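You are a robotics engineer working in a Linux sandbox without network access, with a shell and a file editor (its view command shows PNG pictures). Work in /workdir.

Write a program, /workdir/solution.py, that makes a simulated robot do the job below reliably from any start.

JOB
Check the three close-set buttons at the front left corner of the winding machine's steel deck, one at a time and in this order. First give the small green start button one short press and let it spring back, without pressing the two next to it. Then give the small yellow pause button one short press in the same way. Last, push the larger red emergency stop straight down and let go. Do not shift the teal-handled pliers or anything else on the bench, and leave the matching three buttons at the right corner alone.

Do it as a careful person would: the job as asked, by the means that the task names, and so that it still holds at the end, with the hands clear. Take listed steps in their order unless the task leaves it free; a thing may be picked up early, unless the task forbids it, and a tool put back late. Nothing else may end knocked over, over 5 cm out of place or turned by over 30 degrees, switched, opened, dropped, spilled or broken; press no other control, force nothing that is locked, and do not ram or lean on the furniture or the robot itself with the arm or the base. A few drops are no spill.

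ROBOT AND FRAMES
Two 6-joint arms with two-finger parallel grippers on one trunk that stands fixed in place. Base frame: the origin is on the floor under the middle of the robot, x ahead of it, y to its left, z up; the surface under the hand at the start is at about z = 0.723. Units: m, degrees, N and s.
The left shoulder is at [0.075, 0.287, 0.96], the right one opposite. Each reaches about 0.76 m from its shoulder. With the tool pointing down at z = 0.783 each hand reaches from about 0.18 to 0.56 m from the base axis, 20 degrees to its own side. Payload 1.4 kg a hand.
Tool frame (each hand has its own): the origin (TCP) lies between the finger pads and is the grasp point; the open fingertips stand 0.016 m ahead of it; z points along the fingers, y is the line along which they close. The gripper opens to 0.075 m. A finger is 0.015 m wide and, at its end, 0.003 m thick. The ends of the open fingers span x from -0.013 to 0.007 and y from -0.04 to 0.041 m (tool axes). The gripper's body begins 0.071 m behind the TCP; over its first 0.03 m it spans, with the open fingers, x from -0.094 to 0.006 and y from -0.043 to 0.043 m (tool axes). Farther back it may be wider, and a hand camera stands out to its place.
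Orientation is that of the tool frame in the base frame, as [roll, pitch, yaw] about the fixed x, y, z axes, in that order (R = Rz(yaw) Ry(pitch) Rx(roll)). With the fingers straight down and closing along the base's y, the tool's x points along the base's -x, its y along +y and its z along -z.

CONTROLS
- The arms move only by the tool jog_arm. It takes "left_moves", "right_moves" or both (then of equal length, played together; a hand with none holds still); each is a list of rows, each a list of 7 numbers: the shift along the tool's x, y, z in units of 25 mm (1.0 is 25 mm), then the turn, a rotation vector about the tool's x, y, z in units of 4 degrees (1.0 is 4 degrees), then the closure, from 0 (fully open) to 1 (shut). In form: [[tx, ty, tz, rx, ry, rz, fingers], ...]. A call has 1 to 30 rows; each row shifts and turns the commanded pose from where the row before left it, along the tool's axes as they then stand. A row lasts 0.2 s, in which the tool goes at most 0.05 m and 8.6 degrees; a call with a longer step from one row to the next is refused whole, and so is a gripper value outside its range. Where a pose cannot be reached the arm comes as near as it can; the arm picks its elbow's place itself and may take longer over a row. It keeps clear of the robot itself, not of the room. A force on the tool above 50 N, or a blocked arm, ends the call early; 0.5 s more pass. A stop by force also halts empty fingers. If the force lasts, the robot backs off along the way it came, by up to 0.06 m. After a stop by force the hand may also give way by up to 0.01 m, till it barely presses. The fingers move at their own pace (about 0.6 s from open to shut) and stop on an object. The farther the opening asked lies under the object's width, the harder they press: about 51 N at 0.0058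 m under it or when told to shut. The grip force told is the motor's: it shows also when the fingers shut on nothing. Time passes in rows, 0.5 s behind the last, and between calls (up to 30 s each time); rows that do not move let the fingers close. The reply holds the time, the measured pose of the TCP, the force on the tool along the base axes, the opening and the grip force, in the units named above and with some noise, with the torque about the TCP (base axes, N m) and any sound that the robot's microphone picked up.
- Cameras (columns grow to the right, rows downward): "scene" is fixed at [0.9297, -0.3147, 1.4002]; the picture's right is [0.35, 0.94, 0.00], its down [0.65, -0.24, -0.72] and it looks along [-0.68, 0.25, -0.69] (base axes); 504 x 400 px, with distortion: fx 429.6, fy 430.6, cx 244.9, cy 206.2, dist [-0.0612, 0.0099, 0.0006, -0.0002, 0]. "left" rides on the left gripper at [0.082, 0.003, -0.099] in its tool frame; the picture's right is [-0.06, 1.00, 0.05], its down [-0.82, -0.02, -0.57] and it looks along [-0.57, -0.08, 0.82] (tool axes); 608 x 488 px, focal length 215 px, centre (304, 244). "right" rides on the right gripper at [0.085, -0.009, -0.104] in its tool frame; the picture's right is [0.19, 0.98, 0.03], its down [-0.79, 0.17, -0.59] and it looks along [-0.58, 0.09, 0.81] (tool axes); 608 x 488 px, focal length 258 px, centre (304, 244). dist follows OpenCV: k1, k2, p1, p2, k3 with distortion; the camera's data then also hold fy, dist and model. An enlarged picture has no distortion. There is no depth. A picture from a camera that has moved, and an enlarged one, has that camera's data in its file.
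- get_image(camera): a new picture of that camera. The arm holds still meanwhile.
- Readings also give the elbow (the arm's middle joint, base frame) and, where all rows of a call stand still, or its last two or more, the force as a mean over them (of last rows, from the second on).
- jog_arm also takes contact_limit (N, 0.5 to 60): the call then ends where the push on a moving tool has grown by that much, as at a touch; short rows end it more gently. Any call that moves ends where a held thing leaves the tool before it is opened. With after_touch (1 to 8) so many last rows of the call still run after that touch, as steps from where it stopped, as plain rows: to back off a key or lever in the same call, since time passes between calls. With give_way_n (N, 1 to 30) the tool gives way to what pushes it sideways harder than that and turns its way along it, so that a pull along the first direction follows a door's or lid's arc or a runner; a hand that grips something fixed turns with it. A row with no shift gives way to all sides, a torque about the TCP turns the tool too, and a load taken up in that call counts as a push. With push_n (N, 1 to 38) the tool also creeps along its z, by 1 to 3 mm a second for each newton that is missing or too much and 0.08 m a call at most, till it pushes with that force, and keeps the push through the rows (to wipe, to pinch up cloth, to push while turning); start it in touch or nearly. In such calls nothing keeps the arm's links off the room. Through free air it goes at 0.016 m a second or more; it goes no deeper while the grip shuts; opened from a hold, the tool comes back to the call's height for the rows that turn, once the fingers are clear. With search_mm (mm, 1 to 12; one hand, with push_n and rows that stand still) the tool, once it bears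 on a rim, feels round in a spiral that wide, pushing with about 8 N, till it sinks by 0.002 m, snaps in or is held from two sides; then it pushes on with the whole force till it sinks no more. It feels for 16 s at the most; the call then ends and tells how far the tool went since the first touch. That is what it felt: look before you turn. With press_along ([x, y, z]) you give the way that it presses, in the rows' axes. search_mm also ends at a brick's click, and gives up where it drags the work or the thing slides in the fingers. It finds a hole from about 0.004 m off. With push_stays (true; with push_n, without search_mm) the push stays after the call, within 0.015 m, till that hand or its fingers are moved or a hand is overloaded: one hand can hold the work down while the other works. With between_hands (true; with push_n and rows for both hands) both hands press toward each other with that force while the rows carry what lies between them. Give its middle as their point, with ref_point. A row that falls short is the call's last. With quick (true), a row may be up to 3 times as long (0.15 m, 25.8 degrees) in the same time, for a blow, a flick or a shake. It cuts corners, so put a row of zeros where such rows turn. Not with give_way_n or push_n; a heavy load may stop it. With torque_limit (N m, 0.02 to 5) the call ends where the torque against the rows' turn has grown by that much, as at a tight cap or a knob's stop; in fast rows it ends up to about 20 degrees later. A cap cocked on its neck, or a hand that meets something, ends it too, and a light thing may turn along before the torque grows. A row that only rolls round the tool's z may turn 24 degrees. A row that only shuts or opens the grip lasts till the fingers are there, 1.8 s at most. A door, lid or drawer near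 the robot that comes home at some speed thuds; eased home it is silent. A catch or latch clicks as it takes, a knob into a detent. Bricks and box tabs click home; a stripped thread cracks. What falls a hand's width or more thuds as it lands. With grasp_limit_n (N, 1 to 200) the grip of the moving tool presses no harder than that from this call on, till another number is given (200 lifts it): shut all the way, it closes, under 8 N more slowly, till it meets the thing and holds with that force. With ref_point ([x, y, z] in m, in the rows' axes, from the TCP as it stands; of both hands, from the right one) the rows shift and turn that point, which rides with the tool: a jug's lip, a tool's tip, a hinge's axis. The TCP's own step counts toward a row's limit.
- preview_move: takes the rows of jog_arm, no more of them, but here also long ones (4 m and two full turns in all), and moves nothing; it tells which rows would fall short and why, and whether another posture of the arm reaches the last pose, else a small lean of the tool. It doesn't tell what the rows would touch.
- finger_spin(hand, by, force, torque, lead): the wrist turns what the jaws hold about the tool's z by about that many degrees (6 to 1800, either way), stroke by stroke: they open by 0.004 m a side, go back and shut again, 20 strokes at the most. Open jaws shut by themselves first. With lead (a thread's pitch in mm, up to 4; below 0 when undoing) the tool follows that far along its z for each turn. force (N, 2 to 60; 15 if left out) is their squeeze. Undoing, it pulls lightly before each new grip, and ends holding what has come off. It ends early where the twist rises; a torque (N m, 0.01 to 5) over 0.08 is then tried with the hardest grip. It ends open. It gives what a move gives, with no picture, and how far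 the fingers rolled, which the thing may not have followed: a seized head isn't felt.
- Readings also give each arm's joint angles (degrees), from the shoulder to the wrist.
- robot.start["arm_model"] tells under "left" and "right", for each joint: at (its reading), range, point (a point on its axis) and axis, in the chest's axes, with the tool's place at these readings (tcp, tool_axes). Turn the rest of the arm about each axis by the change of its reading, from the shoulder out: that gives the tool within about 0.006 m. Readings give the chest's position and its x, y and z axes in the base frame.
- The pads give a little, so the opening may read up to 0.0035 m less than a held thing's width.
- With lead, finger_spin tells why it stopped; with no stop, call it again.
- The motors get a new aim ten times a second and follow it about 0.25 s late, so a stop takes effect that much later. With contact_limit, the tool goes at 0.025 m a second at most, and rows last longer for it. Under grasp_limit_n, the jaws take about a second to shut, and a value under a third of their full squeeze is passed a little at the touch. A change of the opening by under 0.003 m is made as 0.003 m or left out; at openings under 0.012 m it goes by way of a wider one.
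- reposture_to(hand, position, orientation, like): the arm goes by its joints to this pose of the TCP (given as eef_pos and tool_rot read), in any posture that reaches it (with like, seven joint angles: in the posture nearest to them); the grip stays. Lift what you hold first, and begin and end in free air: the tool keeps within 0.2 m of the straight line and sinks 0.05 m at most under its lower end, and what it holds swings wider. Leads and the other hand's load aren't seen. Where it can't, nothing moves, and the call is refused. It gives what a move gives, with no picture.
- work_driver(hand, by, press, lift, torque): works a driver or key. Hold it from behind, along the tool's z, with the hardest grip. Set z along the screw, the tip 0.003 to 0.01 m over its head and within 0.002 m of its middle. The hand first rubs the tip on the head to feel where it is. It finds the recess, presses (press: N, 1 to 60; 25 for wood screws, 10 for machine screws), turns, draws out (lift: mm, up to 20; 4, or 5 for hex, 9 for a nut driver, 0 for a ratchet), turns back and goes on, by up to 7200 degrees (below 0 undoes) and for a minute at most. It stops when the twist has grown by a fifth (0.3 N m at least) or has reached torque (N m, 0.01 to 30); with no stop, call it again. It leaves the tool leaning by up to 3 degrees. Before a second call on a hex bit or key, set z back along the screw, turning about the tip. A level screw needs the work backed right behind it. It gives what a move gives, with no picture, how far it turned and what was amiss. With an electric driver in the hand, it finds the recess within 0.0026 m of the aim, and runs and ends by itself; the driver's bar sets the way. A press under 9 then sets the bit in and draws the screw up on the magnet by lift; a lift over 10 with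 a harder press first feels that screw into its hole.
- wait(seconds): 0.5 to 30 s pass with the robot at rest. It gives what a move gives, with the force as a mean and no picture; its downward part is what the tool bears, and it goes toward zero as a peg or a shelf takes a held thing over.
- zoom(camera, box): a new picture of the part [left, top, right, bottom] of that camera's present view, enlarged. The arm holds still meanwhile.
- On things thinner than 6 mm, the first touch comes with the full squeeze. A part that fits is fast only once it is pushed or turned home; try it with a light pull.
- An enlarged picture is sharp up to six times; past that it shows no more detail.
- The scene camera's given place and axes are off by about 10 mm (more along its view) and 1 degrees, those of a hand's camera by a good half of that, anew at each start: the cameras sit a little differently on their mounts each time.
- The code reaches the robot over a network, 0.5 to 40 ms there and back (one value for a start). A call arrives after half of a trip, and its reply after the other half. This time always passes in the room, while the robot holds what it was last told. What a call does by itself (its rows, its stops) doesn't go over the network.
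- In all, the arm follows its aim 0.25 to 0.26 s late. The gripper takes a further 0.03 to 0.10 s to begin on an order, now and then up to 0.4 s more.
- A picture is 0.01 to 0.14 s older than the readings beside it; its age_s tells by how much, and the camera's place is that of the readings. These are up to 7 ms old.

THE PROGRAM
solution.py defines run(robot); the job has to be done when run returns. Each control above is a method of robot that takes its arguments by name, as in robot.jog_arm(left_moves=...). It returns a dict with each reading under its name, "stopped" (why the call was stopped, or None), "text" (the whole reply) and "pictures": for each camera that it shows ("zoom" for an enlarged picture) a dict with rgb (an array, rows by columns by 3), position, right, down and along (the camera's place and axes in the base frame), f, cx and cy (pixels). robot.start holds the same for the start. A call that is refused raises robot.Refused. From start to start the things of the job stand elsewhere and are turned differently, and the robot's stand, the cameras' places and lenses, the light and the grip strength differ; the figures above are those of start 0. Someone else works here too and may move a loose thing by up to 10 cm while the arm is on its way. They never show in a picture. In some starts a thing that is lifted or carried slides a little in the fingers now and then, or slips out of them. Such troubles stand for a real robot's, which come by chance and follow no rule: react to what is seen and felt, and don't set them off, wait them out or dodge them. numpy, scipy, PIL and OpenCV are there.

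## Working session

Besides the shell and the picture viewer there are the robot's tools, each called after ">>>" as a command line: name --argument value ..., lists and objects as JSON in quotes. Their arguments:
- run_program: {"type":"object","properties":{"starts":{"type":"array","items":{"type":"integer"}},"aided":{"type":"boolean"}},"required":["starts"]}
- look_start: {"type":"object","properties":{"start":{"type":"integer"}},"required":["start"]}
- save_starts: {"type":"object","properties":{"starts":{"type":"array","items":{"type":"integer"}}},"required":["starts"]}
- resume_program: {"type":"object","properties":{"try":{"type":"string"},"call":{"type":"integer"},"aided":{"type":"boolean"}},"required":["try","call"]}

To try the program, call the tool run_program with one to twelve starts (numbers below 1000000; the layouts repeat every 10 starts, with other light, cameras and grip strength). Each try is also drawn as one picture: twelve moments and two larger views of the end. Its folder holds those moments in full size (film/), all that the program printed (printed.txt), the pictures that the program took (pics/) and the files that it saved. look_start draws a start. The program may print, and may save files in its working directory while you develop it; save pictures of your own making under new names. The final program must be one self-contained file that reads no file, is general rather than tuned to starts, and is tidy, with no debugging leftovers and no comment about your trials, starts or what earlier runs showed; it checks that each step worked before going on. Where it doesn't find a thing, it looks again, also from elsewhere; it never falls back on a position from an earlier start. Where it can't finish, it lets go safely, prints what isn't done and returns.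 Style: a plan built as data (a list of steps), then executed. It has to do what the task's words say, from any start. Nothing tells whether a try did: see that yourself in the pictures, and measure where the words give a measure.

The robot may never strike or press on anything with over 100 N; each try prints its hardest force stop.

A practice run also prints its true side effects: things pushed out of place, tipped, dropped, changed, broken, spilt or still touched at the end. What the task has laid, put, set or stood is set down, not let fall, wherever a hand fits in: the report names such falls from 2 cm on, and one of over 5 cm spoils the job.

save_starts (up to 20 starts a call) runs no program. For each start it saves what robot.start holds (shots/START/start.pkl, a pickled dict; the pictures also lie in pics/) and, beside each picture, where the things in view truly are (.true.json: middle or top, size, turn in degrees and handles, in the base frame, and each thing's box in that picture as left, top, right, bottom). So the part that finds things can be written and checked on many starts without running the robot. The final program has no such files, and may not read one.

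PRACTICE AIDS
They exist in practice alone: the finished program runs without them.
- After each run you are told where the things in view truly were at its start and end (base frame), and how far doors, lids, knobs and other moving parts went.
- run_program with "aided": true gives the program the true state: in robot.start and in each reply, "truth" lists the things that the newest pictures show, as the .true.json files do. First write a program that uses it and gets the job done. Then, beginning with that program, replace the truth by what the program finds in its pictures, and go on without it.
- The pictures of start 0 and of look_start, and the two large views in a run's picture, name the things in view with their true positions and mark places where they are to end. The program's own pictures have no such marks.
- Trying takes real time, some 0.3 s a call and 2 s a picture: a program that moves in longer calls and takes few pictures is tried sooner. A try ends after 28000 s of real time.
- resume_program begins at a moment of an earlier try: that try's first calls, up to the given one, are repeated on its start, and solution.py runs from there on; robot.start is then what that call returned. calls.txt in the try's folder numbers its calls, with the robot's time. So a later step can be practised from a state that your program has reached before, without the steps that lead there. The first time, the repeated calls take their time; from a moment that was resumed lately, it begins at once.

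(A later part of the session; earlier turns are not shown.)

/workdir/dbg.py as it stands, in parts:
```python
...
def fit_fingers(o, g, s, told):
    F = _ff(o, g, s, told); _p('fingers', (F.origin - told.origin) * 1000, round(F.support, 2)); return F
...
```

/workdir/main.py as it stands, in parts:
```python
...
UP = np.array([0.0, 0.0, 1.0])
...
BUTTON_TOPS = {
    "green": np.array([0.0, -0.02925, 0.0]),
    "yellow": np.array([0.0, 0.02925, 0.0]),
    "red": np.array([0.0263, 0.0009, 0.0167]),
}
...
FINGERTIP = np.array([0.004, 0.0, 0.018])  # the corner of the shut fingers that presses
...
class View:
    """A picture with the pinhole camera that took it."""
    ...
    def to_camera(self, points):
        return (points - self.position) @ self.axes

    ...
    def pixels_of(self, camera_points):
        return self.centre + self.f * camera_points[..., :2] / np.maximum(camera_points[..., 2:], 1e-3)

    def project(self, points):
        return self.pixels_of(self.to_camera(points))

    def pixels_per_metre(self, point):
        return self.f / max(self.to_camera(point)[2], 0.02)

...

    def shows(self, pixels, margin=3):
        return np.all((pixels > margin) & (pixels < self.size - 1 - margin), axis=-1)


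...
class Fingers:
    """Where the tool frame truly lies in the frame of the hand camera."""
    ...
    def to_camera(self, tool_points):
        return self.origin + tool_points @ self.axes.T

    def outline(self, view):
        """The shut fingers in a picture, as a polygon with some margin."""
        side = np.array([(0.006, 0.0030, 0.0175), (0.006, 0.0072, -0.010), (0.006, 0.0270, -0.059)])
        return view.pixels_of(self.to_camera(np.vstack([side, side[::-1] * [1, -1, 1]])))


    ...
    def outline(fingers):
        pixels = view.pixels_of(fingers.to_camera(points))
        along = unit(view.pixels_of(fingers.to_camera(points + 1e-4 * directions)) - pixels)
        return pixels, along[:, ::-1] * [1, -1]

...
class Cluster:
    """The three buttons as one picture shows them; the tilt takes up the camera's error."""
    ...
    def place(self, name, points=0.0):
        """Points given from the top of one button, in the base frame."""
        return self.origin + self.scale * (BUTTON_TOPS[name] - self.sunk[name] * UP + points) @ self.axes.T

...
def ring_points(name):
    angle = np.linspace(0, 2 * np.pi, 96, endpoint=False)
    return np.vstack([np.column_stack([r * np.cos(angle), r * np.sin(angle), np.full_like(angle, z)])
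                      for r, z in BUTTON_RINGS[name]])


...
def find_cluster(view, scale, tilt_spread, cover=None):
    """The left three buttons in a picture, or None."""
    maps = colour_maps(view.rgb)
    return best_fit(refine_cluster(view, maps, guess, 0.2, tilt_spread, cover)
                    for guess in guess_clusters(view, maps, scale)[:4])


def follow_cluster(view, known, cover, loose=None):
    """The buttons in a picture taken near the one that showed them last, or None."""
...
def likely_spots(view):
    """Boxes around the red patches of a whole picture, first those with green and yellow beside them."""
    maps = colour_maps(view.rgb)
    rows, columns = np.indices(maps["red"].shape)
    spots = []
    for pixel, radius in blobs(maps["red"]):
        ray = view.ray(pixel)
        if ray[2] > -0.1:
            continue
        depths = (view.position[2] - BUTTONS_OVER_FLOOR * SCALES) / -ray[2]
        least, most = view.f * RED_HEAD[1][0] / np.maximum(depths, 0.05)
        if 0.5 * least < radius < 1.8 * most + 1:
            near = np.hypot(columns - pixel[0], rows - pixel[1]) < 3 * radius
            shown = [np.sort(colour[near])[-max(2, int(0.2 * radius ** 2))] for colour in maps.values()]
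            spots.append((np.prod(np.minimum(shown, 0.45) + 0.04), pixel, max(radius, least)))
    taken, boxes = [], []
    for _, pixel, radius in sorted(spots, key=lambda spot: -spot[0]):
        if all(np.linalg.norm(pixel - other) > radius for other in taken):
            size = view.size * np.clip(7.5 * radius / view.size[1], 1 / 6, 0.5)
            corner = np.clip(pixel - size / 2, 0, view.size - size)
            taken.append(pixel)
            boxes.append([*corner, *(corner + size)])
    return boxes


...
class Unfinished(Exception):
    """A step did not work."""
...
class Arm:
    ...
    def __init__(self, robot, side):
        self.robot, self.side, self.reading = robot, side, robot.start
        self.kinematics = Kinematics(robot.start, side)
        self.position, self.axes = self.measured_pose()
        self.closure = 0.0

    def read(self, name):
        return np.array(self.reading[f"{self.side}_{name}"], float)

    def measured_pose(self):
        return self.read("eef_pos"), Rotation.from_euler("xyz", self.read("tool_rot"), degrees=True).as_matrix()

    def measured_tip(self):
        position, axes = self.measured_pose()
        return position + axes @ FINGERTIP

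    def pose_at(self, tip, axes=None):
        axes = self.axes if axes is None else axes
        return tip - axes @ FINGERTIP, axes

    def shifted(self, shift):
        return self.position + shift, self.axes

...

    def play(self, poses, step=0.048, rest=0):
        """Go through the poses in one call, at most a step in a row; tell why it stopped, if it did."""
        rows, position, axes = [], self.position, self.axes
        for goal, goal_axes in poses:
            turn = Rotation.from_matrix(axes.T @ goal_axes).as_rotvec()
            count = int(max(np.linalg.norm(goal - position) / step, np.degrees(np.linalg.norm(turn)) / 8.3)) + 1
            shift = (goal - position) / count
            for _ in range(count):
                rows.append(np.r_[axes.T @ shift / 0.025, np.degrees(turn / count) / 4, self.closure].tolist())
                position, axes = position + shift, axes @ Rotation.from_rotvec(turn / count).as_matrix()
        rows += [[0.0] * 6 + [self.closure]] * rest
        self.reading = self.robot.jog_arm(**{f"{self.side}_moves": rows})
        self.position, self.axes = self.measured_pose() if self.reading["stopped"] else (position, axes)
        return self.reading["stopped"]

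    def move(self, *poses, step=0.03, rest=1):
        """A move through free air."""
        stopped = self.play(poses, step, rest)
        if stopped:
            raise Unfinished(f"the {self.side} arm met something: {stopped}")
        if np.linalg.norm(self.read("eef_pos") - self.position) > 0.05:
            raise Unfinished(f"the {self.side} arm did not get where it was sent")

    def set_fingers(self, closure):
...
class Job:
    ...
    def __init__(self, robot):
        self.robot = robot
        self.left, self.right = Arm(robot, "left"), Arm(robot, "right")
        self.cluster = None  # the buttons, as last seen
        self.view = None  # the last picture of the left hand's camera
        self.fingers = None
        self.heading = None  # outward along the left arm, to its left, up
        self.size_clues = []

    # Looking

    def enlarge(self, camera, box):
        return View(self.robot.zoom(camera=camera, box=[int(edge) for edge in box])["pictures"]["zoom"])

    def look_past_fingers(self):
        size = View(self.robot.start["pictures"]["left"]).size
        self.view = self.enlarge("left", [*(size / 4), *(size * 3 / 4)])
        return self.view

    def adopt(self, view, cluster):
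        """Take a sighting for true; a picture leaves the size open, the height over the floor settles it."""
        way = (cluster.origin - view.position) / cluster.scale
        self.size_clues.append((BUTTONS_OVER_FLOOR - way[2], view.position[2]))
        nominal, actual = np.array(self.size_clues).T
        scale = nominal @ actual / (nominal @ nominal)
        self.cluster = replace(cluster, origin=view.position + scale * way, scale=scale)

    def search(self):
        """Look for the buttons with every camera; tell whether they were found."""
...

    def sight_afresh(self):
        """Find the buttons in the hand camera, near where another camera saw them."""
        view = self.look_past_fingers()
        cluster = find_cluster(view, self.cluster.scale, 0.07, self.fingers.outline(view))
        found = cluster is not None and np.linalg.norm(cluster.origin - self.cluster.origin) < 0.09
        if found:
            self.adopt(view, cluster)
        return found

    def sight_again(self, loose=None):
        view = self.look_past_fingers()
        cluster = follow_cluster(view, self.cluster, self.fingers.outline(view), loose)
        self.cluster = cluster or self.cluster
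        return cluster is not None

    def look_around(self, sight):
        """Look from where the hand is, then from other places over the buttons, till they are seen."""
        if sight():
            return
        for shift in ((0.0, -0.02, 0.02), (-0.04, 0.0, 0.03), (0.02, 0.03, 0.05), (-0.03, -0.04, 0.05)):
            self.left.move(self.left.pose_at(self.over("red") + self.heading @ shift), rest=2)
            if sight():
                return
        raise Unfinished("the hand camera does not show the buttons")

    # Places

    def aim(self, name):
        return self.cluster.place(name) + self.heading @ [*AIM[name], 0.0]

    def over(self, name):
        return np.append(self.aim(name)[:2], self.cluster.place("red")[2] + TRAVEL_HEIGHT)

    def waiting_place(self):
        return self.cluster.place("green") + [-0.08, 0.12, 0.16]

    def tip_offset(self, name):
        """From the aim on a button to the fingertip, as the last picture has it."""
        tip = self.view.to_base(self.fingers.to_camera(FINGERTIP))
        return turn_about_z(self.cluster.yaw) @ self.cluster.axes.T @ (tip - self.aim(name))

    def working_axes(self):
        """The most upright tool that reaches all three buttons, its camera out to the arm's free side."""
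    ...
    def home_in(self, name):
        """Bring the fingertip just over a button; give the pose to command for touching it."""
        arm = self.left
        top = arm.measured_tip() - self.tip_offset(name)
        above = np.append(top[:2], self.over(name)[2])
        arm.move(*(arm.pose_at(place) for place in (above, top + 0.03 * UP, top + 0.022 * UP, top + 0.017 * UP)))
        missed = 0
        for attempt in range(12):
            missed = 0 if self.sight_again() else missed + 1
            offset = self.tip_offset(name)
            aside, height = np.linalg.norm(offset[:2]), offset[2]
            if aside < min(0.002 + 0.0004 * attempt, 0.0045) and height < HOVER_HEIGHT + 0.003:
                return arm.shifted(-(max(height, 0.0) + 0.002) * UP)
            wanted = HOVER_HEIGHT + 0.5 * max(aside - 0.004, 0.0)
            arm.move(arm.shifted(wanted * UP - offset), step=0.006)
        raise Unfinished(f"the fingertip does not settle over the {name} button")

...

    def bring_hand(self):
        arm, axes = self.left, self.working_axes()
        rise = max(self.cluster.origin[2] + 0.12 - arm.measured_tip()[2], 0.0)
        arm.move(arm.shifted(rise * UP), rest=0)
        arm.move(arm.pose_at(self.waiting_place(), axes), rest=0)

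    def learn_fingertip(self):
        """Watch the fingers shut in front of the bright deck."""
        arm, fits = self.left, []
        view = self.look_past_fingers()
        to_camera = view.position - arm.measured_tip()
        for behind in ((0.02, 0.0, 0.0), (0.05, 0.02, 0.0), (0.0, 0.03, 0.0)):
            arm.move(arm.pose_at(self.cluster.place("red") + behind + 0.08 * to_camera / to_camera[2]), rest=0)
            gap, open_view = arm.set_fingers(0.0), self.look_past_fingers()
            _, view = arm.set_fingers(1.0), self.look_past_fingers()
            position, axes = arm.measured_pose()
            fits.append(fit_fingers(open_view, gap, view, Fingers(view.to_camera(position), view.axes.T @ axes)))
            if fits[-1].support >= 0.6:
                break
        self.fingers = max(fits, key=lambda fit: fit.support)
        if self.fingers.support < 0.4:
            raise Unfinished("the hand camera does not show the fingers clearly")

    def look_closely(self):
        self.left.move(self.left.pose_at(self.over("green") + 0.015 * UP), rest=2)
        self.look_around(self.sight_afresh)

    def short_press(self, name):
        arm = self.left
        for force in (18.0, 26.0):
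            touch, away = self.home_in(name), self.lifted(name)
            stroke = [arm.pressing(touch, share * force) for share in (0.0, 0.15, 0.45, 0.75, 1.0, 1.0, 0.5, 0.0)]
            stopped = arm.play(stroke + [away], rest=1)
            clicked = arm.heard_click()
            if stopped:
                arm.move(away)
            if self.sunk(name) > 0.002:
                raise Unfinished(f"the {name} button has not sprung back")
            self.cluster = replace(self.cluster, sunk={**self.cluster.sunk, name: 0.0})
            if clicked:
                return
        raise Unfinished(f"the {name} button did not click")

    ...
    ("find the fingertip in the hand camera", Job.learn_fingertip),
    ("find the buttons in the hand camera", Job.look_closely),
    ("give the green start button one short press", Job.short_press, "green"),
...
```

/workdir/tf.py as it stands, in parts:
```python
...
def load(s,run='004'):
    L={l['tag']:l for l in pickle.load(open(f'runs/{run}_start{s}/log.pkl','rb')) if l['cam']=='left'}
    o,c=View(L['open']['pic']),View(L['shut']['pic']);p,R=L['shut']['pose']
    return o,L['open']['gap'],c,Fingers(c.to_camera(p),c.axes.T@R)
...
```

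```bash
cd /workdir && cat > lv.py <<'E'
import pickle,sys,cv2,numpy as np
import main as M
from PIL import Image
def logs(run):
    out=[]
    for l in pickle.load(open(f'runs/{run}/log.pkl','rb')):
        v=M.View.__new__(M.View);v.__dict__=l['view'];l['v']=v
        l['c']=M.Cluster(**l['cluster']) if 'cluster' in l else None
        l['F']=M.Fingers(**l['fingers']) if l.get('fingers') else None
        out.append(l)
    return out
def draw(l,w=320,c=None):
    v=l['v'];im=v.rgb.copy();c=c or l['c']
    if c:
        for n in M.BUTTON_TOPS:
            h=cv2.convexHull(v.project(c.place(n,M.ring_points(n))).astype(np.float32))
            cv2.polylines(im,[(h*16).astype(np.int32)],True,(0,0,255),1,cv2.LINE_AA,4)
    if l['F']: cv2.polylines(im,[(l['F'].outline(v)*16).astype(np.int32)],True,(0,255,255),1,cv2.LINE_AA,4)
    im=cv2.resize(im,(w,w*488//608),interpolation=cv2.INTER_AREA)
    cv2.putText(im,f"{l.get('tag','')} {l.get('ok','')}",(3,12),0,0.4,(255,0,255))
    return im
def sheet(ims,cols,f='pics/a.png'):
    ims=ims+[ims[0]*0]*(-len(ims)%cols)
    Image.fromarray(np.vstack([np.hstack(ims[i:i+cols]) for i in range(0,len(ims),cols)])).save(f)
if __name__=='__main__':
    L=logs(sys.argv[1]);a,b=(int(x) for x in sys.argv[2:4])
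    sheet([draw(l) for l in L[a:b]],4)
E
python3 lv.py 006_start11 2 14; for s in 0 2; do cat runs/006_start$s/dbg.txt | sed 's/play left//; s/sight_again/S/; s/  */ /g' | grep -v '^ n=\|==' | cut -c1-200; done
```

```text
search True o [480.5 -92.1 747.6] yaw -3.7 s 0.962 tilt [-0.8 -0.2] sup [1.0, 0.8, 1.0] sunk [0. 0. 0.] 
 play right n=1 t=1.6 tip [ 326.2 -323.1 962.5] lag [-0.8 -1.2 -2.4] F [-0.2 1.4 -0.9] 
lean 22 cpu 0.2
fingers [-4.9 4.2 -3.5] 0.79
sight_afresh True o [448.4 -64.2 737. ] yaw 1.4 s 0.959 tilt [2.5 1.3] sup [0.9, 0.6, 0.62] sunk [0. 0. 0.] green [28.2 0.5 98.1]
S True o [452.2 -65.2 735.8] yaw 1.4 s 0.959 tilt [2.3 2.2] sup [0.72, 0.97, 0.97] sunk [0. 0. 0.] green [ 2.6 -2.9 25.8]
S True o [454.4 -64. 735. ] yaw 1.5 s 0.959 tilt [2.1 2.2] sup [0.53, 0.9, 0.97] sunk [0. 0. 0.] green [-0.6 -3.2 4.9]
S True o [455.2 -64. 735.2] yaw 1.6 s 0.959 tilt [2.1 2.1] sup [0.53, 0.9, 0.97] sunk [0. 0. 0.] green [-1.4 -2.2 3. ]
S True o [454.3 -61.3 736.5] yaw 1.6 s 0.959 tilt [2.2 2.1] sup [0.8, 1.0, 0.85] sunk [0.3 0. 0. ] green [-10.6 -1.4 55.1]
S True o [460. -63.2 732.7] yaw 1.7 s 0.959 tilt [2.2 2.1] sup [0.6, 1.0, 0.93] sunk [0. 0. 0.] yellow [-2.6 -0.7 25.3]
S True o [461. -64.1 732.6] yaw 1.7 s 0.959 tilt [2. 2.] sup [0.53, 0.85, 0.93] sunk [0. 0. 0.] yellow [-2.7 -0.8 3.9]
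S True o [460.7 -64.4 732.5] yaw 1.7 s 0.959 tilt [2. 2.2] sup [0.53, 0.8, 0.93] sunk [0. 0. 0.] yellow [-0. -0.3 3.9]
S True o [459.9 -61. 733.2] yaw 1.6 s 0.959 tilt [2.6 2.2] sup [0.75, 1.0, 0.93] sunk [0. 0.3 0. ] yellow [-9.3 -0.9 55.9]
S True o [454.3 -68.8 734.6] yaw 1.4 s 0.959 tilt [2.4 2.3] sup [0.5, 0.75, 0.88] sunk [0. 0. 0.] red [ 3.1 11.7 28.1]
S True o [454.4 -68.5 734.9] yaw 1.5 s 0.959 tilt [2.2 2.3] sup [0.3, 0.75, 0.9] sunk [0. 0. 0.] red [ 0.4 -0.4 7.6]
S True o [455.6 -65.2 735.1] yaw 1.5 s 0.959 tilt [2.3 2.7] sup [0.8, 1.0, 1.0] sunk [0. 0. 3.9] red [-10.9 -2.6 42.1]
search True o [450.1 -9. 712. ] yaw -6.1 s 0.916 tilt [ 0. -0.8] sup [0.7, 0.95, 0.93] sunk [0. 0. 0.] 
 play right n=1 t=1.5 tip [ 286.6 -238.2 975.1] lag [ 2.5 0.6 -0.1] F [5.7 2.5 2.1] 
lean 4 cpu 0.1
fingers [ 2.2 3. -3.4] 0.77
sight_afresh True o [438.2 -5.7 721.9] yaw -7.8 s 0.920 tilt [2.8 2.3] sup [1.0, 1.0, 0.9] sunk [0. 0. 0.] green [ 6.1 1.4 65.7]
S True o [439.1 -8.2 720.2] yaw -7.9 s 0.920 tilt [2.7 2.4] sup [0.85, 1.0, 0.97] sunk [0. 0. 0.] green [-0.6 -2.3 25.4]
S True o [441.2 -7.8 719.8] yaw -7.8 s 0.920 tilt [2.7 2.7] sup [0.65, 0.95, 1.0] sunk [0. 0. 0.] green [ 0.5 -2.6 6.7]
S True o [441.4 -7.2 719.6] yaw -7.7 s 0.920 tilt [2.6 2.6] sup [0.68, 1.0, 0.95] sunk [0. 0. 0.] green [-0.1 -2.2 4.7]
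S True o [438.6 -6.1 721.4] yaw -7.9 s 0.920 tilt [2.1 2.6] sup [0.95, 1.0, 1.0] sunk [0.8 0. 0. ] green [-4.1 -1. 58.4]
S True o [438.2 -5.5 718.4] yaw -7.7 s 0.920 tilt [2.4 2.4] sup [0.7, 0.95, 0.93] sunk [0. 0. 0.] yellow [ 2.7 -2.7 26.7]
S True o [438.9 -6.5 717.7] yaw -7.5 s 0.920 tilt [2.1 2.3] sup [0.6, 0.7, 0.95] sunk [0. 0. 0.] yellow [-0.7 -1.9 5.4]
S True o [435.5 -6.3 718.9] yaw -7.8 s 0.920 tilt [2.5 2.4] sup [0.78, 1.0, 1.0] sunk [0. 0.7 0. ] yellow [-6.2 0.8 56.1]
S True o [437.3 -7.2 720.4] yaw -8.0 s 0.920 tilt [2.5 2.5] sup [0.75, 1.0, 0.97] sunk [0. 0. 0.] red [-1.4 -1.8 25.7]
S True o [438.7 -7.6 720.2] yaw -7.8 s 0.920 tilt [2.5 2.5] sup [0.45, 1.0, 0.93] sunk [0. 0. 0.] red [-0.4 -2.1 6.8]
S True o [437.2 -6.3 720.8] yaw -7.8 s 0.920 tilt [2.4 2.8] sup [1.0, 1.0, 0.9] sunk [0. 0. 4.3] red [-7.2 -2.3 45.9]
```

View /workdir/pics/a.png

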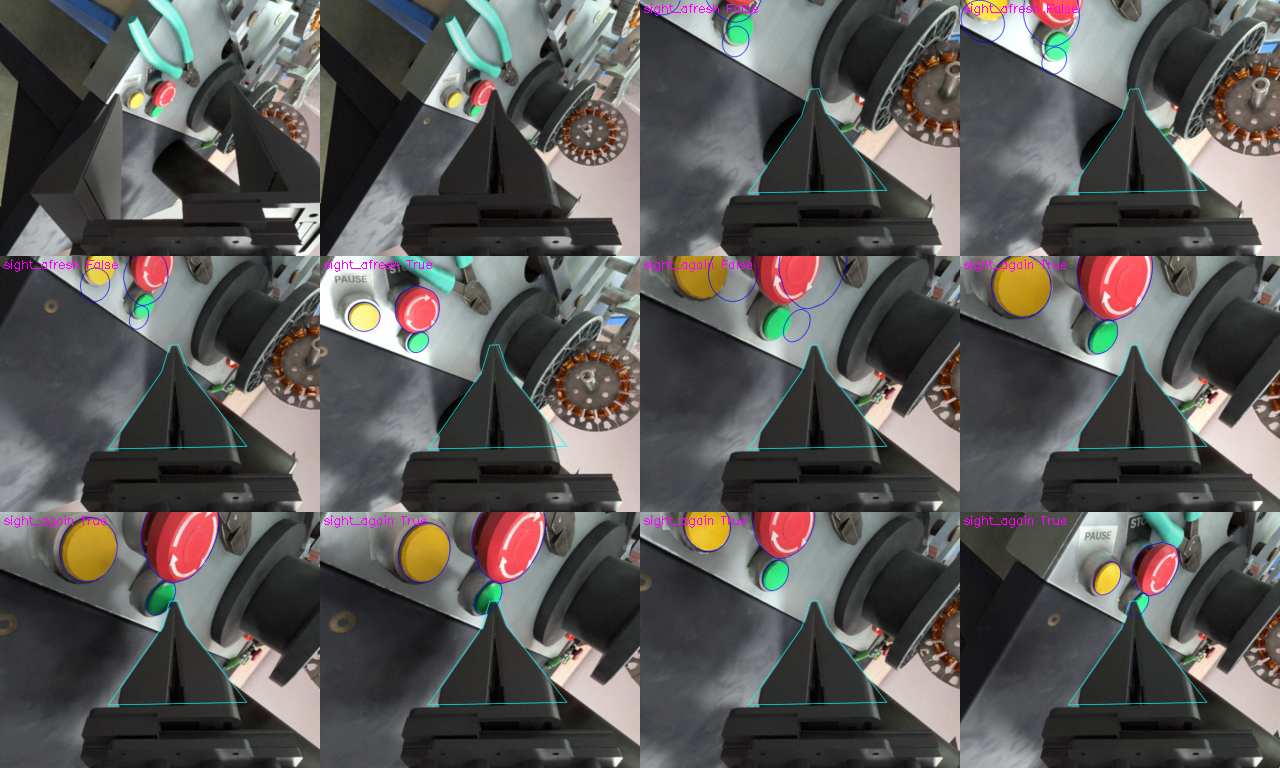

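```bash
cd /workdir && python3 - <<'E'
import pickle,numpy as np,collections
np.set_printoptions(precision=3,suppress=True,linewidth=200)
fs=[]
for s in range(40):
    p=pickle.load(open(f'shots/{s}/start.pkl','rb'))['pictures']['left']
    fs.append((round(p['f']),p['rgb'].shape[1],p.get('model'),round(p['cx']),round(p['cy'])))
print(sorted(f[0] for f in fs),collections.Counter(f[1:] for f in fs))
from lv import *
L=logs('006_start11');st=pickle.load(open('shots/11/start.pkl','rb'))
print(L[0]['v'].axes-M.View(st['pictures']['scene']).axes,L[0]['v'].centre,L[0]['v'].f,L[2]['v'].f,L[2]['v'].centre)
E
grep -h "stopped in" runs/004_start17/printed.txt | cut -c130-900 | head -1; tail -5 runs/006_start11/calls.txt | cut -c1-300
```

```text
[204, 205, 206, 206, 210, 210, 212, 213, 214, 215, 215, 219, 219, 220, 226, 228, 230, 230, 232, 233, 234, 236, 236, 238, 240, 243, 243, 244, 244, 244, 245, 246, 246, 248, 251, 254, 256, 256, 258, 258] Counter({(608, None, 304, 244): 40})
[[0. 0. 0.]
 [0. 0. 0.]
 [0. 0. 0.]] [528.2 303.4] 2545.5 423.7 [304. 244.]
ped in row 2 (left hand): the force on the tool passed its limit at 50 N (the readings are from after the stop); the commanded pose is now the measured one ['heard: click', 'stops so far: 1, the hardest at 50 N', 'stopped in row 2 (left hand): the force on the tool passed its limit at 50 N (the readings are from after the stop); the commanded pose is now the measured one'] [-0.0, -0.0, 0.0051, -0.0, 0.0, 21.8]
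42 41.7 s jog_arm
43 42.6 s jog_arm
44 43.7 s jog_arm
45 43.7 s zoom
46 45.7 s jog_arm
```

```bash
cd /workdir && python3 - <<'E'
s=open('main.py').read()
def rep(a,b):
    global s
    assert s.count(a)==1,(s.count(a),a)
    s=s.replace(a,b)
rep('''    def play(self, poses, step=0.048, rest=0):
        """Go through the poses in one call, at most a step in a row; tell why it stopped, if it did."""
        rows, position, axes = [], self.position, self.axes
''','''    def play(self, poses, step=0.048, rest=0, quick=False):
        """Go through the poses in one call, at most a step in a row; tell why it stopped, if it did."""
        rows, position, axes = [], self.position, self.axes
        pace = 3 if quick else 1
''')
rep('''            count = int(max(np.linalg.norm(goal - position) / step, np.degrees(np.linalg.norm(turn)) / 8.3)) + 1
''','''            count = int(max(np.linalg.norm(goal - position) / step, np.degrees(np.linalg.norm(turn)) / 8.3) / pace) + 1
''')
rep('''self.robot.jog_arm(**{f"{self.side}_moves": rows})''','''self.robot.jog_arm(**{f"{self.side}_moves": rows}, quick=quick)''')
rep('''        self.closure = 0.0

''','''        self.closure = 0.0
        self.camera = View(robot.start["pictures"][side])
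        self.told_fingers = Fingers(self.camera.to_camera(self.position), self.camera.axes.T @ self.axes)

''')
rep('''    def pose_at(self''','''    def box_around(self, points):
        """The part of the hand camera's present picture that should hold these points."""
        position, axes = self.measured_pose()
        pixels = self.camera.pixels_of(self.told_fingers.to_camera((points - position) @ axes))
        share = np.max(np.ptp(pixels, axis=0) / self.camera.size) + 0.25
        return self.camera.box((pixels.min(axis=0) + pixels.max(axis=0)) / 2, share)

    def pose_at(self''')
rep('''    def shows(self''','''    def box(self, middle, share):
        """A box to enlarge, this share of the picture wide."""
        size = self.size * np.clip(share, 1 / 6, 0.9)
        corner = np.clip(middle - size / 2, 0, self.size - size)
        return [int(edge) for edge in (*corner, *(corner + size))]

    def shows(self''')
rep('''            size = view.size * np.clip(7.5 * radius / view.size[1], 1 / 6, 0.5)
            corner = np.clip(pixel - size / 2, 0, view.size - size)
            taken.append(pixel)
            boxes.append([*corner, *(corner + size)])
''','''            taken.append(pixel)
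            boxes.append(view.box(pixel, 7.5 * radius / view.size[1]))
''')
a=s.index('    # Looking');b=s.index('    def adopt')
s=s[:a]+'''    # Looking

    def enlarge(self, camera, box):
        return View(self.robot.zoom(camera=camera, box=box)["pictures"]["zoom"])

    def look_at_buttons(self):
        """Take a picture of the buttons with the left hand's camera; give what the fingers hide of it."""
        outlines = np.vstack([self.cluster.place(name, ring_points(name)) for name in BUTTON_TOPS])
        self.view = self.enlarge("left", self.left.box_around(outlines))
        return self.fingers.outline(self.view) if self.fingers else None

'''+s[b:]
a=s.index('    def sight_afresh');b=s.index('    # Places')
s=s[:a]+'''    def sight_afresh(self):
        """Find the buttons in the hand camera, where they are known only roughly."""
        cover = self.look_at_buttons()
        cluster = find_cluster(self.view, self.cluster.scale, 0.07, cover)
        found = cluster is not None and np.linalg.norm(cluster.origin - self.cluster.origin) < 0.1
        if found:
            self.adopt(self.view, cluster)
        return found

    def sight_again(self, loose=None):
        cover = self.look_at_buttons()
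        cluster = follow_cluster(self.view, self.cluster, cover, loose)
        self.cluster = cluster or self.cluster
        return cluster is not None

    def look_around(self, sight):
        """Look from where the hand is, then from other places over the buttons, till they are seen."""
        if sight():
            return
        for shift in ((0.0, 0.0, 0.02), (-0.04, 0.03, 0.03), (-0.01, 0.07, 0.05), (-0.06, 0.0, 0.01)):
            self.left.move(self.left.pose_at(self.over("red") + self.heading @ shift), rest=2)
            if sight():
                return
        raise Unfinished("the hand camera does not show the buttons")

'''+s[b:]
rep('''    def tip_offset(self''','''    def viewpoint(self, beyond):
        """The pose in which the hand camera sees the fingertip before a spot this far from the red head."""
        told = self.left.told_fingers
        line = self.axes @ told.axes.T @ told.to_camera(FINGERTIP)
        return self.left.pose_at(self.cluster.place("red") + beyond + 0.08 * line / line[2], self.axes)

    def tip_offset(self''')
rep('''        self.size_clues = []
''','''        self.axes = None  # of the left tool at work
        self.size_clues = []
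''')
rep('''        missed = 0
        for attempt in range(12):
            missed = 0 if self.sight_again() else missed + 1
''','''        for attempt in range(12):
            self.sight_again()
''')
a=s.index('    def bring_hand');b=s.index('    def short_press')
s=s[:a]+'''    def bring_hand(self):
        arm, self.axes = self.left, self.working_axes()
        rise = max(self.cluster.origin[2] + 0.12 - arm.measured_tip()[2], 0.0)
        arm.move(arm.shifted(rise * UP), rest=0)
        arm.move(arm.pose_at(self.waiting_place(), self.axes), rest=0)
        arm.move(self.viewpoint((0.0, 0.0, 0.0)), rest=2)
        self.look_around(self.sight_afresh)
        self.axes = self.working_axes()

    def learn_fingertip(self):
        """Watch the fingers shut in front of the bright deck."""
        arm, fits = self.left, []
        box = arm.camera.box(arm.camera.size / 2, 0.5)
        for beyond in ((0.03, -0.01, 0.0), (0.06, 0.01, 0.0), (0.0, 0.02, 0.0)):
            arm.move(self.viewpoint(beyond), rest=2)
            gap = arm.set_fingers(0.0)
            open_view = self.enlarge("left", box)
            arm.set_fingers(1.0)
            fits.append(fit_fingers(open_view, gap, self.enlarge("left", box), arm.told_fingers))
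            if fits[-1].support >= 0.6:
                break
        self.fingers = max(fits, key=lambda fit: fit.support)
        if self.fingers.support < 0.4:
            raise Unfinished("the hand camera does not show the fingers clearly")

    def look_closely(self):
        self.left.move(self.left.pose_at(self.over("green")), rest=2)
        self.look_around(self.sight_afresh)

'''+s[b:]
rep('''for share in (0.0, 0.15, 0.45, 0.75, 1.0, 1.0, 0.5, 0.0)]
            stopped = arm.play(stroke + [away], rest=1)''','''for share in (0.0, 0.15, 0.45, 0.75, 1.0, 1.0, 0.0)]
            stopped = arm.play(stroke + [away], rest=2, quick=True)''')
rep('''"find the buttons in the hand camera"''','''"look at the buttons from close by"''')
open('main.py','w').write(s)
E
cat main.py dbg.py > solution.py
cat > sh.sh <<'E'
cat runs/$1/dbg.txt | sed 's/play left//; s/sight_again/S/; s/  */ /g; s/yaw.*sup/sup/; s/sunk \[0. 0. 0.\]//' | grep -v '==' | cut -c1-170
E
```

```text
(no output)
```

>>> run_program --starts '[17,4]'

```text
start 17: the program ran to its end; ended at 41 s after 39 calls; force stops 0; side effects: none; picture: runs/007_start17/film.png
truly, at the start (base frame, m): left start button middle [0.6, -0.043, 0.835], slid to -0.0 (shut 0.0, open 0.004); left pause button middle [0.605, 0.019, 0.835], slid to -0.0 (shut 0.0, open 0.004); left emergency stop middle [0.631, -0.014, 0.845], slid to -0.0 (shut 0.0, open 0.005); cutting pliers middle [0.678, -0.053, 0.83], turned 44.0 degrees; funnel middle [0.432, -0.416, 0.891], turned 62.0 degrees; small green screwdriver middle [0.547, -0.404, 0.899], turned -16.0 degrees; grey spool stand middle [0.665, -0.254, 0.877], turned -95.0 degrees; orange wedge dish middle [0.65, -0.424, 0.83], turned -95.0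 degrees; wound stator middle [0.666, -0.224, 0.975], turned 126.0 degrees; long hex key middle [0.609, -0.524, 0.827], turned 157.0 degrees; right emergency stop head middle [0.574, -0.584, 0.85], turned to -0.0 degrees (shut 0.0, open 45.0); right pause button middle [0.539, -0.613, 0.835], slid to -0.0 (shut 0.0, open 0.004); rusty wound stator middle [0.643, -0.55, 0.889], turned -164.0 degrees; left emergency stop head middle [0.631, -0.014, 0.85], turned to -0.0 degrees (shut 0.0, open 45.0); cutting pliers handle middle [0.662, -0.035, 0.83], turned to -0.0 degrees (shut 0.0, open -28.0); short hex key middle [0.706, -0.511, 0.826], turned -168.0 degrees
truly, at the end (base frame, m): left start button middle [0.6, -0.043, 0.835], slid to -0.0 (shut 0.0, open 0.004); left pause button middle [0.605, 0.019, 0.835], slid to -0.0 (shut 0.0, open 0.004); left emergency stop middle [0.631, -0.014, 0.84], slid to 0.0051 (shut 0.0, open 0.005); cutting pliers middle [0.678, -0.053, 0.83], turned 44.0 degrees; funnel middle [0.432, -0.416, 0.891], turned 62.0 degrees; small green screwdriver middle [0.547, -0.404, 0.899], turned -16.0 degrees; left emergency stop head middle [0.631, -0.014, 0.845], turned to -0.0 degrees (shut 0.0, open 45.0); cutting pliers handle middle [0.662, -0.035, 0.83], turned to -0.0 degrees (shut 0.0, open -28.0); grey spool stand middle [0.665, -0.254, 0.877], turned -95.0 degrees; orange wedge dish middle [0.65, -0.424, 0.83], turned -95.0 degrees; wound stator middle [0.666, -0.224, 0.975], turned 126.0 degrees; long hex key middle [0.609, -0.524, 0.827], turned 157.0 degrees; right emergency stop head middle [0.574, -0.584, 0.85], turned to -0.0 degrees (shut 0.0, open 45.0); right pause button middle [0.539, -0.613, 0.835], slid to -0.0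 (shut 0.0, open 0.004); rusty wound stator middle [0.643, -0.55, 0.889], turned -164.0 degrees; short hex key middle [0.706, -0.511, 0.826], turned -168.0 degrees
truly, parts that move: left start button slides from 0 (shut) to 4 (open) mm: -0 at the start, -0 to 1.8 on the way, -0 at the end; left pause button slides from 0 (shut) to 4 (open) mm: -0 at the start, -0 to -0 on the way, -0 at the end; left emergency stop slides from 0 (shut) to 5 (open) mm: -0 at the start, -0 to 5.1 on the way, 5.1 at the end; right emergency stop head turns from 0 (shut) to 45 (open) degrees: -0 at the start, -0 to -0 on the way, -0 at the end; right pause button slides from 0 (shut) to 4 (open) mm: -0 at the start, -0 to -0 on the way, -0 at the end; left emergency stop head turns from 0 (shut) to 45 (open) degrees: -0 at the start, -0 to -0 on the way, -0 at the end; cutting pliers handle turns from 0 (shut) to -28 (open) degrees: -0 at the start, -0 to -0 on the way, -0 at the end; left wire guide carriage slides from 0 (shut) to 32 (open) mm: 0 at the start, 0 to 0 on the way, 0 at the end
Done.

start 4: the program ran to its end; ended at 39 s after 36 calls; force stops 0; side effects: none; picture: runs/007_start4/film.png
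truly, at the start (base frame, m): left start button middle [0.448, -0.103, 0.755], slid to -0.0 (shut 0.0, open 0.004); left pause button middle [0.453, -0.046, 0.755], slid to -0.0 (shut 0.0, open 0.004); left emergency stop middle [0.476, -0.075, 0.764], slid to -0.0 (shut 0.0, open 0.005); cutting pliers middle [0.588, -0.101, 0.75], turned 44.0 degrees; wound stator middle [0.509, -0.266, 0.882], turned 126.0 degrees; grey spool stand middle [0.508, -0.293, 0.793], turned -95.0 degrees; left emergency stop head middle [0.476, -0.075, 0.768], turned to -0.0 degrees (shut 0.0, open 45.0); small green screwdriver middle [0.388, -0.442, 0.752], turned 50.0 degrees; orange wedge dish middle [0.495, -0.447, 0.751], turned -95.0 degrees; cutting pliers handle middle [0.573, -0.086, 0.75], turned to -0.0 degrees (shut 0.0, open -28.0); slot liner middle [0.664, -0.417, 0.94], turned -81.0 degrees; long hex key middle [0.421, -0.539, 0.747], turned -148.0 degrees; slot liner middle [0.688, -0.414, 0.94], turned -75.0 degrees; left wire guide carriage middle [0.689, -0.23, 0.804], slid to 0.0 (shut 0.0, open 0.029); right start button middle [0.405, -0.563, 0.755], slid to -0.0 (shut 0.0, open 0.004); slot liner clump middle [0.688, -0.445, 0.923], turned -92.0 degrees
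truly, at the end (base frame, m): left start button middle [0.448, -0.103, 0.755], slid to -0.0 (shut 0.0, open 0.004); left pause button middle [0.453, -0.046, 0.755], slid to -0.0 (shut 0.0, open 0.004); left emergency stop middle [0.476, -0.075, 0.759], slid to 0.0047 (shut 0.0, open 0.005); cutting pliers middle [0.588, -0.101, 0.75], turned 44.0 degrees; left emergency stop head middle [0.476, -0.075, 0.763], turned to -0.0 degrees (shut 0.0, open 45.0); wound stator middle [0.509, -0.266, 0.882], turned 126.0 degrees; grey spool stand middle [0.508, -0.293, 0.793], turned -95.0 degrees; small green screwdriver middle [0.388, -0.442, 0.752], turned 50.0 degrees; cutting pliers handle middle [0.573, -0.086, 0.75], turned to -0.0 degrees (shut 0.0, open -28.0); orange wedge dish middle [0.495, -0.447, 0.751], turned -95.0 degrees; long hex key middle [0.421, -0.539, 0.747], turned -148.0 degrees; right start button middle [0.405, -0.563, 0.755], slid to -0.0 (shut 0.0, open 0.004); slot liner middle [0.664, -0.417, 0.94], turned -81.0 degrees; rusty wound stator middle [0.49, -0.562, 0.804], turned -164.0 degrees; right emergency stop head middle [0.427, -0.593, 0.768], turned to -0.0 degrees (shut 0.0, open 45.0); right emergency stop middle [0.427, -0.593, 0.764], slid to -0.0 (shut 0.0, open 0.005)
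truly, parts that move: left start button slides from 0 (shut) to 4 (open) mm: -0 at the start, -0 to -0 on the way, -0 at the end; left pause button slides from 0 (shut) to 4 (open) mm: -0 at the start, -0 to -0 on the way, -0 at the end; left emergency stop slides from 0 (shut) to 5 (open) mm: -0 at the start, -0 to 4.7 on the way, 4.7 at the end; left emergency stop head turns from 0 (shut) to 45 (open) degrees: -0 at the start, -0 to -0 on the way, -0 at the end; cutting pliers handle turns from 0 (shut) to -28 (open) degrees: -0 at the start, -0 to -0 on the way, -0 at the end; left wire guide carriage slides from 0 (shut) to 29 (open) mm: 0 at the start, 0 to 0 on the way, 0 at the end; right start button slides from 0 (shut) to 4 (open) mm: -0 at the start, -0 to -0 on the way, -0 at the end; right emergency stop head turns from 0 (shut) to 45 (open) degrees: -0 at the start, -0 to -0 on the way, -0 at the end
Done.
```

```bash
cd /workdir && sh sh.sh 007_start17; sh sh.sh 007_start4 | tail -n +9 | head -14
```

```text
search True o [597.8 -14.8 834.8] sup [0.7, 0.97, 0.9]  
lean 38 cpu 0.3
 n=1 t=1.6 tip [391.8 300.8 949.3] lag [-1.4 0.7 -5.6] F [-0.2 0.3 -2.5] 
 n=1 t=5.1 tip [513.2 78. 996.1] lag [-2. 4.2 1.1] F [-6. 3.3 -3.4] 
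 n=1 t=7.0 tip [630.3 102.6 937.6] lag [-0.9 0.6 4.8] F [-7.6 1.3 -1.5] 
sight_afresh True o [596.4 -12.5 846. ] sup [0.7, 1.0, 0.93]  
lean 40 cpu 0.3
 n=1 t=8.6 tip [654.9 97.4 951. ] lag [-2. -0.2 6.1] F [-8.1 1.1 -1.6] 
 n=0 t=9.9 tip [654.9 97.4 951. ] lag [-2. -0.2 6.1] F [-8.4 2.3 -1.3] 
 n=0 t=11.7 tip [655.4 97.4 950.4] lag [-1.6 -0.2 5.5] F [-8.1 1.8 -3. ] 
fingers [-3.6 7.8 -8.6] 0.76
 n=1 t=14.3 tip [592.9 -43.9 919.1] lag [-0.4 -0.9 9.2] F [-2.8 2.5 1.4] 
sight_afresh True o [598.7 -16.3 849.3] sup [0.97, 1.0, 0.97]  green [-14.4 4.8 75.8]
 n=4 t=16.1 tip [604.5 -55.3 870.7] lag [ 1.5 0. 10.4] F [-0.3 0.6 1.2] 
S True o [596.5 -17.7 849.1] sup [0.93, 1.0, 0.97]  green [ 2.8 1.9 27.9]
 n=1 t=17.8 tip [603.4 -55.7 850.2] lag [ 3.8 -0.1 12.8] F [1.6 0. 2. ] 
S True o [595.8 -17.9 849. ] sup [0.62, 1.0, 0.97]  green [2.4 1.1 6.7]
 n=1 t=18.8 tip [601.6 -55.9 844.9] lag [ 4.6 -0.6 9.2] F [ 2.3 -1.5 1. ] 
S True o [595.7 -17.8 849.3] sup [0.55, 1.0, 0.95]  green [ 1.2 -0. 2.1]
 n=8 t=21.6 tip [591.5 -45.1 904.7] lag [-1.2 3.2 -8.4] F [-0.5 -1.1 -1. ] ['heard: click'] 
S True o [598.9 -16.1 850.2] sup [0.93, 1.0, 0.93] sunk [-0.3 0. 0. ] green [-14.3 2.5 60.9]
 n=4 t=23.7 tip [611.3 9.2 870.7] lag [ 2.1 0.8 10.2] F [ 0.3 -0.6 1.6] 
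S True o [595.8 -16.1 848.1] sup [0.15, 1.0, 0.95]  yellow [ 3.6 2.1 27.9]
 n=1 t=25.3 tip [607.6 9.5 847.5] lag [2.5 1. 9.8] F [-0.1 0.5 1.7] 
S True o [594.3 -17.2 848.2] sup [0.25, 0.78, 0.85]  yellow [0.2 1.6 4.7]
 n=8 t=28.3 tip [598. 15.2 902.7] lag [-0.5 0.1 -9.4] F [ 0.5 -0.5 -1.8] ['heard: click'] 
S True o [596.5 -17.4 849.1] sup [0.85, 1.0, 0.97] sunk [ 0. -0.3 0. ] yellow [-10.7 1.9 59.7]
 n=4 t=30.1 tip [630.4 -28.9 884.4] lag [ 0.1 -0.3 6.7] F [2.5 0.4 1.7] 
S True o [596.4 -16.9 847.9] sup [0.75, 0.9, 0.97]  red [-0.7 -1. 23.3]
 n=1 t=31.7 tip [632.5 -29.1 871. ] lag [ 0.9 -1.1 11.5] F [ 0.5 -0.3 1.3] 
S True o [596.4 -15.7 847.9] sup [0.65, 0.88, 0.97]  red [ 1.5 -1.3 9.9]
 n=1 t=32.8 tip [632.6 -28.4 864.9] lag [ 1.8 -2.1 10.2] F [ 3. -0.7 1.5] 
S True o [596.5 -15.8 847.8] sup [0.6, 0.75, 0.93]  red [ 1.1 -1. 3.7]
 n=5 t=34.4 tip [630.1 -30.6 858.4] lag [ 57.8 -26.2 107.1] F [-5.2 2.8 12.8] 
 n=1 t=35.7 tip [627. -30.5 851.9] lag [ 71.7 -33.2 121.8] F [-8.7 3.5 16.4] ['heard: click'] 
 n=1 t=36.8 tip [625.9 -31. 850.3] lag [ 88.3 -41.3 140. ] F [-3.2 2.9 20.6] 
 n=4 t=39.2 tip [622.6 -21.3 899.4] lag [ -1.6 -1.2 -12.4] F [ 0.1 -0.8 -1.4] 
S True o [598.7 -14.6 848.6] sup [0.97, 1.0, 0.78] sunk [0. 0. 4.4] red [-11.6 -1.6 43.1]
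 n=1 t=41.2 tip [ 517.9 71.9 1007.7] lag [ 2.7 -2.1 -0.8] F [ 7.3 -4.3 2.3] 
 n=1 t=10.2 tip [550.5 -4.3 858.1] lag [0.6 0.2 4.8] F [-5.7 2.9 -1.1] 
 n=0 t=11.5 tip [550.5 -4.3 858.1] lag [0.6 0.2 4.8] F [-5.5 3.7 -0.7] 
 n=0 t=13.3 tip [550.1 -4.6 855.5] lag [ 0.2 -0. 2.2] F [ 1.1 -0.6 0.4] 
fingers [-4.9 -4.1 -6.6] 0.89
 n=1 t=15.7 tip [445.6 -97.4 810.4] lag [-3.4 1.7 -7.9] F [ 7.5 -6.8 -1.6] 
sight_afresh True o [449.8 -71.5 759.1] sup [0.82, 1.0, 0.97]  green [-8.9 6.6 51.4]
 n=4 t=17.6 tip [ 449.7 -110. 784.7] lag [ 2.7 -1.5 8.6] F [0. 0. 1.9] 
S True o [448.7 -72.2 757.8] sup [0.78, 1.0, 1.0]  green [ 3.2 2.2 26.7]
 n=1 t=19.3 tip [ 445.6 -110.8 763.3] lag [ 2.4 -3.1 8.9] F [0.2 1. 2.3] 
S True o [448.8 -72.4 758.1] sup [0.57, 0.97, 0.97]  green [ 1.2 -1. 5.3]
 n=8 t=22.0 tip [441.7 -99.3 806.7] lag [ -5.5 0.9 -12.4] F [-2.4 1.4 -1.9] ['heard: click'] 
S True o [451. -70.2 759.3] sup [0.8, 1.0, 0.97] sunk [0.5 0. 0. ] green [-10.1 0.2 48. ]
 n=4 t=24.0 tip [453.9 -51.6 784.3] lag [ 1.1 -1.8 8. ] F [-0.8 0.5 2.3] 
S True o [450.4 -70.6 757.8] sup [0.68, 1.0, 0.95]  yellow [ 2.3 0.9 26.8]
```

```bash
cd /workdir && ls runs/007_start17/film | head -20 | tr '\n' ' '; python3 - <<'E'
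from lv import *
L=logs('007_start17');ims=[]
for i,l in enumerate(L):
    if l.get('tag')=='sight_again' and len(ims)<4:
        v=l['v'];c=M.follow_cluster(v,l['c'],l['F'].outline(v),'green');print(i,c.sunk)
        m=v.project(l['c'].place('green'));k=320/(0.05*v.pixels_per_metre(c.place('green')))
        ims.append(cv2.warpAffine(v.rgb,np.array([[k,0,160-k*m[0]],[0,k,160-k*m[1]]]),(320,320),flags=cv2.INTER_CUBIC))
sheet(ims,4)
E
```

```text
00_0s.png 01_0s.png 02_5s.png 03_5s.png 04_12s.png 05_18s.png 06_24s.png 07_30s.png 08_36s.png 09_36s.png 10_41s.png 11_41s.png 5 {'green': np.float64(3.1403635004594504e-05), 'yellow': 0.0, 'red': 0.0}
6 {'green': np.float64(-5.066044817582128e-06), 'yellow': 0.0, 'red': 0.0}
7 {'green': np.float64(0.00017932731255119986), 'yellow': 0.0, 'red': 0.0}
8 {'green': np.float64(-0.00012674745775727997), 'yellow': 0.0, 'red': 0.0}
```

View /workdir/pics/a.png

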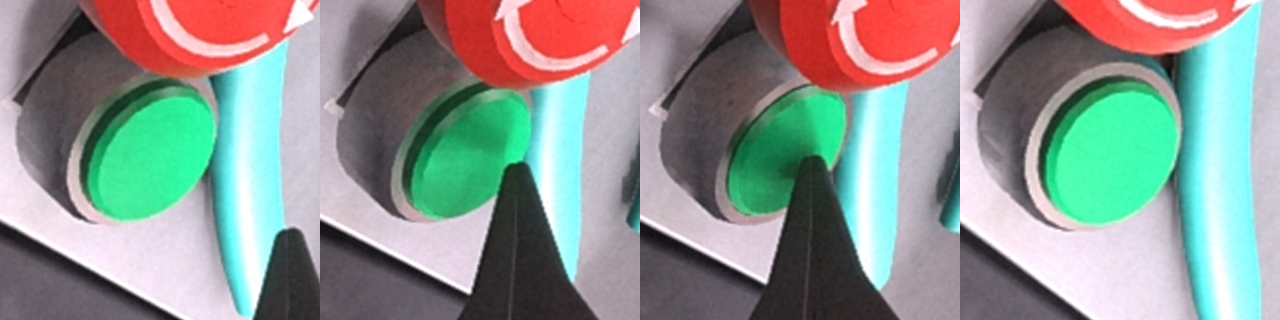

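```bash
cd /workdir && grep "sight_afresh\|search" runs/007_start17/dbg.txt | cut -c1-100; for r in 002_start2 002_start4 003_start1 003_start9; do echo $r; grep -E "^(G|Y)" runs/$r/printed.txt | sed 's/  */ /g; s/dq \[[^]]*\]//' | cut -c1-190 | grep -E "0\.00[0-9]|click" | head -9; done
```

```text
search True o [597.8 -14.8 834.8] yaw -4.7 s 1.074 tilt [-0.3  0. ] sup [0.7, 0.97, 0.9] sunk [0. 0.
sight_afresh True o [596.4 -12.5 846. ] yaw -6.5 s 1.079 tilt [ 0.5 -1.9] sup [0.7, 1.0, 0.93] sunk 
sight_afresh True o [598.7 -16.3 849.3] yaw -6.2 s 1.082 tilt [ 1.1 -0.7] sup [0.97, 1.0, 0.97] sunk
002_start2
002_start4
003_start1
G [ 0.649 -0.039 0.837] Y [0.641 0.023 0.837] E [ 0.673 -0.003 0.851]
G0.008 t=16.8 tip [650.7 -40.2 851.2] err [ 2.6 -0.5 11.7]  F [-0.1, 0.1, 2.5] [-0.08, 0.56, 2.61] [-0.0, -0.0, -0.0, -0.0, 0.0, 0.0, -0.0]
Gp3 t=22.2 tip [650.8 -40. 843.2] err [ 2.7 -0.2 19.8]  F [0.7, -0.4, 5.7] [0.04, -0.02, 5.73] [0.0009, -0.0, -0.0, -0.0, 0.0, 0.0, -0.0]
Gp4 t=23.6 tip [651.1 -39.5 842.5] err [ 3. 0.3 23. ]  F [0.5, -0.7, 7.1] [0.78, -0.89, 6.59] [0.0013, -0.0, -0.0, -0.0, 0.0, 0.0, -0.0]
Gp5 t=25.0 tip [651.4 -39. 842.1] err [ 3.3 0.8 26.7]  F [-2.4, 0.9, 6.6] [-3.45, 2.26, 6.98] [0.0013, -0.0, -0.0, -0.0, 0.0, 0.0, -0.0]
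Gp6 t=26.3 tip [651.4 -39.1 841.1] err [ 3.3 0.7 29.7]  F [-2.3, 1.1, 7.4] [-0.71, 0.01, 8.24] [0.0021, -0.0, -0.0, -0.0, 0.0, 0.0, -0.0]
Gp7 t=27.7 tip [651.3 -39.2 840.9] err [ 3.2 0.6 33.5]  F [-4.2, 3.0, 8.6] [-5.22, 2.56, 9.04] [0.002, -0.0, -0.0, -0.0, 0.0, 0.0, -0.0]
Gp8 t=29.0 tip [651.6 -38.9 840.7] err [ 3.5 0.9 37.3]  F [-5.2, 3.3, 9.6] [-5.25, 2.43, 9.94] [0.0021, -0.0, -0.0, -0.0, 0.0, 0.0, -0.0]
Y0.008 t=35.9 tip [642.3 22.5 852.6] err [ 1.7 -2. 9.8]  F [-0.6, 0.4, 1.5] [-0.58, 0.11, 2.27] [-0.0, -0.0, -0.0, -0.0, 0.0, 0.0, 21.9]
003_start9
G0.008 t=16.3 tip [470.6 -73.5 724.9] err [ 0.4 -1.3 7.7]  F [-2.0, 1.9, 1.6] [-2.82, 2.58, 1.78] [-0.0, -0.0, -0.0, -0.0, 0.0, 0.0]
Gp2 t=20.4 tip [470.4 -73.1 714.6] err [ 0.3 -0.9 9.4]  F [-6.1, 4.5, 3.3] [-6.19, 5.64, 3.65] [0.0004, -0.0, -0.0, -0.0, 0.0, 0.0]
Gp3 t=21.7 tip [470.2 -73.5 714.4] err [-0. -1.3 13.2]  F [-3.8, 4.2, 4.8] [-4.1, 3.72, 4.18] [0.0004, -0.0, -0.0, -0.0, 0.0, 0.0]
Gp4 t=23.1 tip [469.8 -73.6 713.9] err [-0.3 -1.4 16.7]  F [-6.3, 5.6, 4.9] [-6.85, 7.0, 5.49] [0.0009, -0.0, -0.0, -0.0, 0.0, 0.0]
Gp5 t=24.4 tip [470. -73.3 712.9] err [-0.1 -1.1 19.7]  F [-5.4, 5.1, 6.6] [-5.34, 4.84, 6.23] [0.0014, -0.0, -0.0, -0.0, 0.0, 0.0]
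Gp6 t=25.8 tip [470.1 -73.1 711.9] err [-0. -1. 22.7]  F [-6.0, 4.9, 7.3] [-6.71, 6.03, 8.17] ['heard: click'] [0.0023, -0.0, -0.0, -0.0, 0.0, -0.0]
Gp7 t=27.1 tip [470.3 -73. 710.8] err [ 0.2 -0.8 25.6]  F [-5.0, 5.3, 8.6] [-6.28, 5.77, 8.71] [0.0034, -0.0, -0.0, -0.0, 0.0, -0.0]
Gp8 t=28.5 tip [470.3 -72.9 710.7] err [ 0.2 -0.7 29.5]  F [-5.3, 5.1, 9.7] [-5.59, 4.78, 9.75] [0.0034, -0.0, -0.0, -0.0, 0.0, -0.0]
Y0.008 t=35.5 tip [473.1 -20.1 725.5] err [ 2.7 -0.8 7.9]  F [0.1, 0.4, 1.4] [1.15, -1.14, 1.51] [-0.0, -0.0, -0.0, -0.0, 0.0, 21.8]
```

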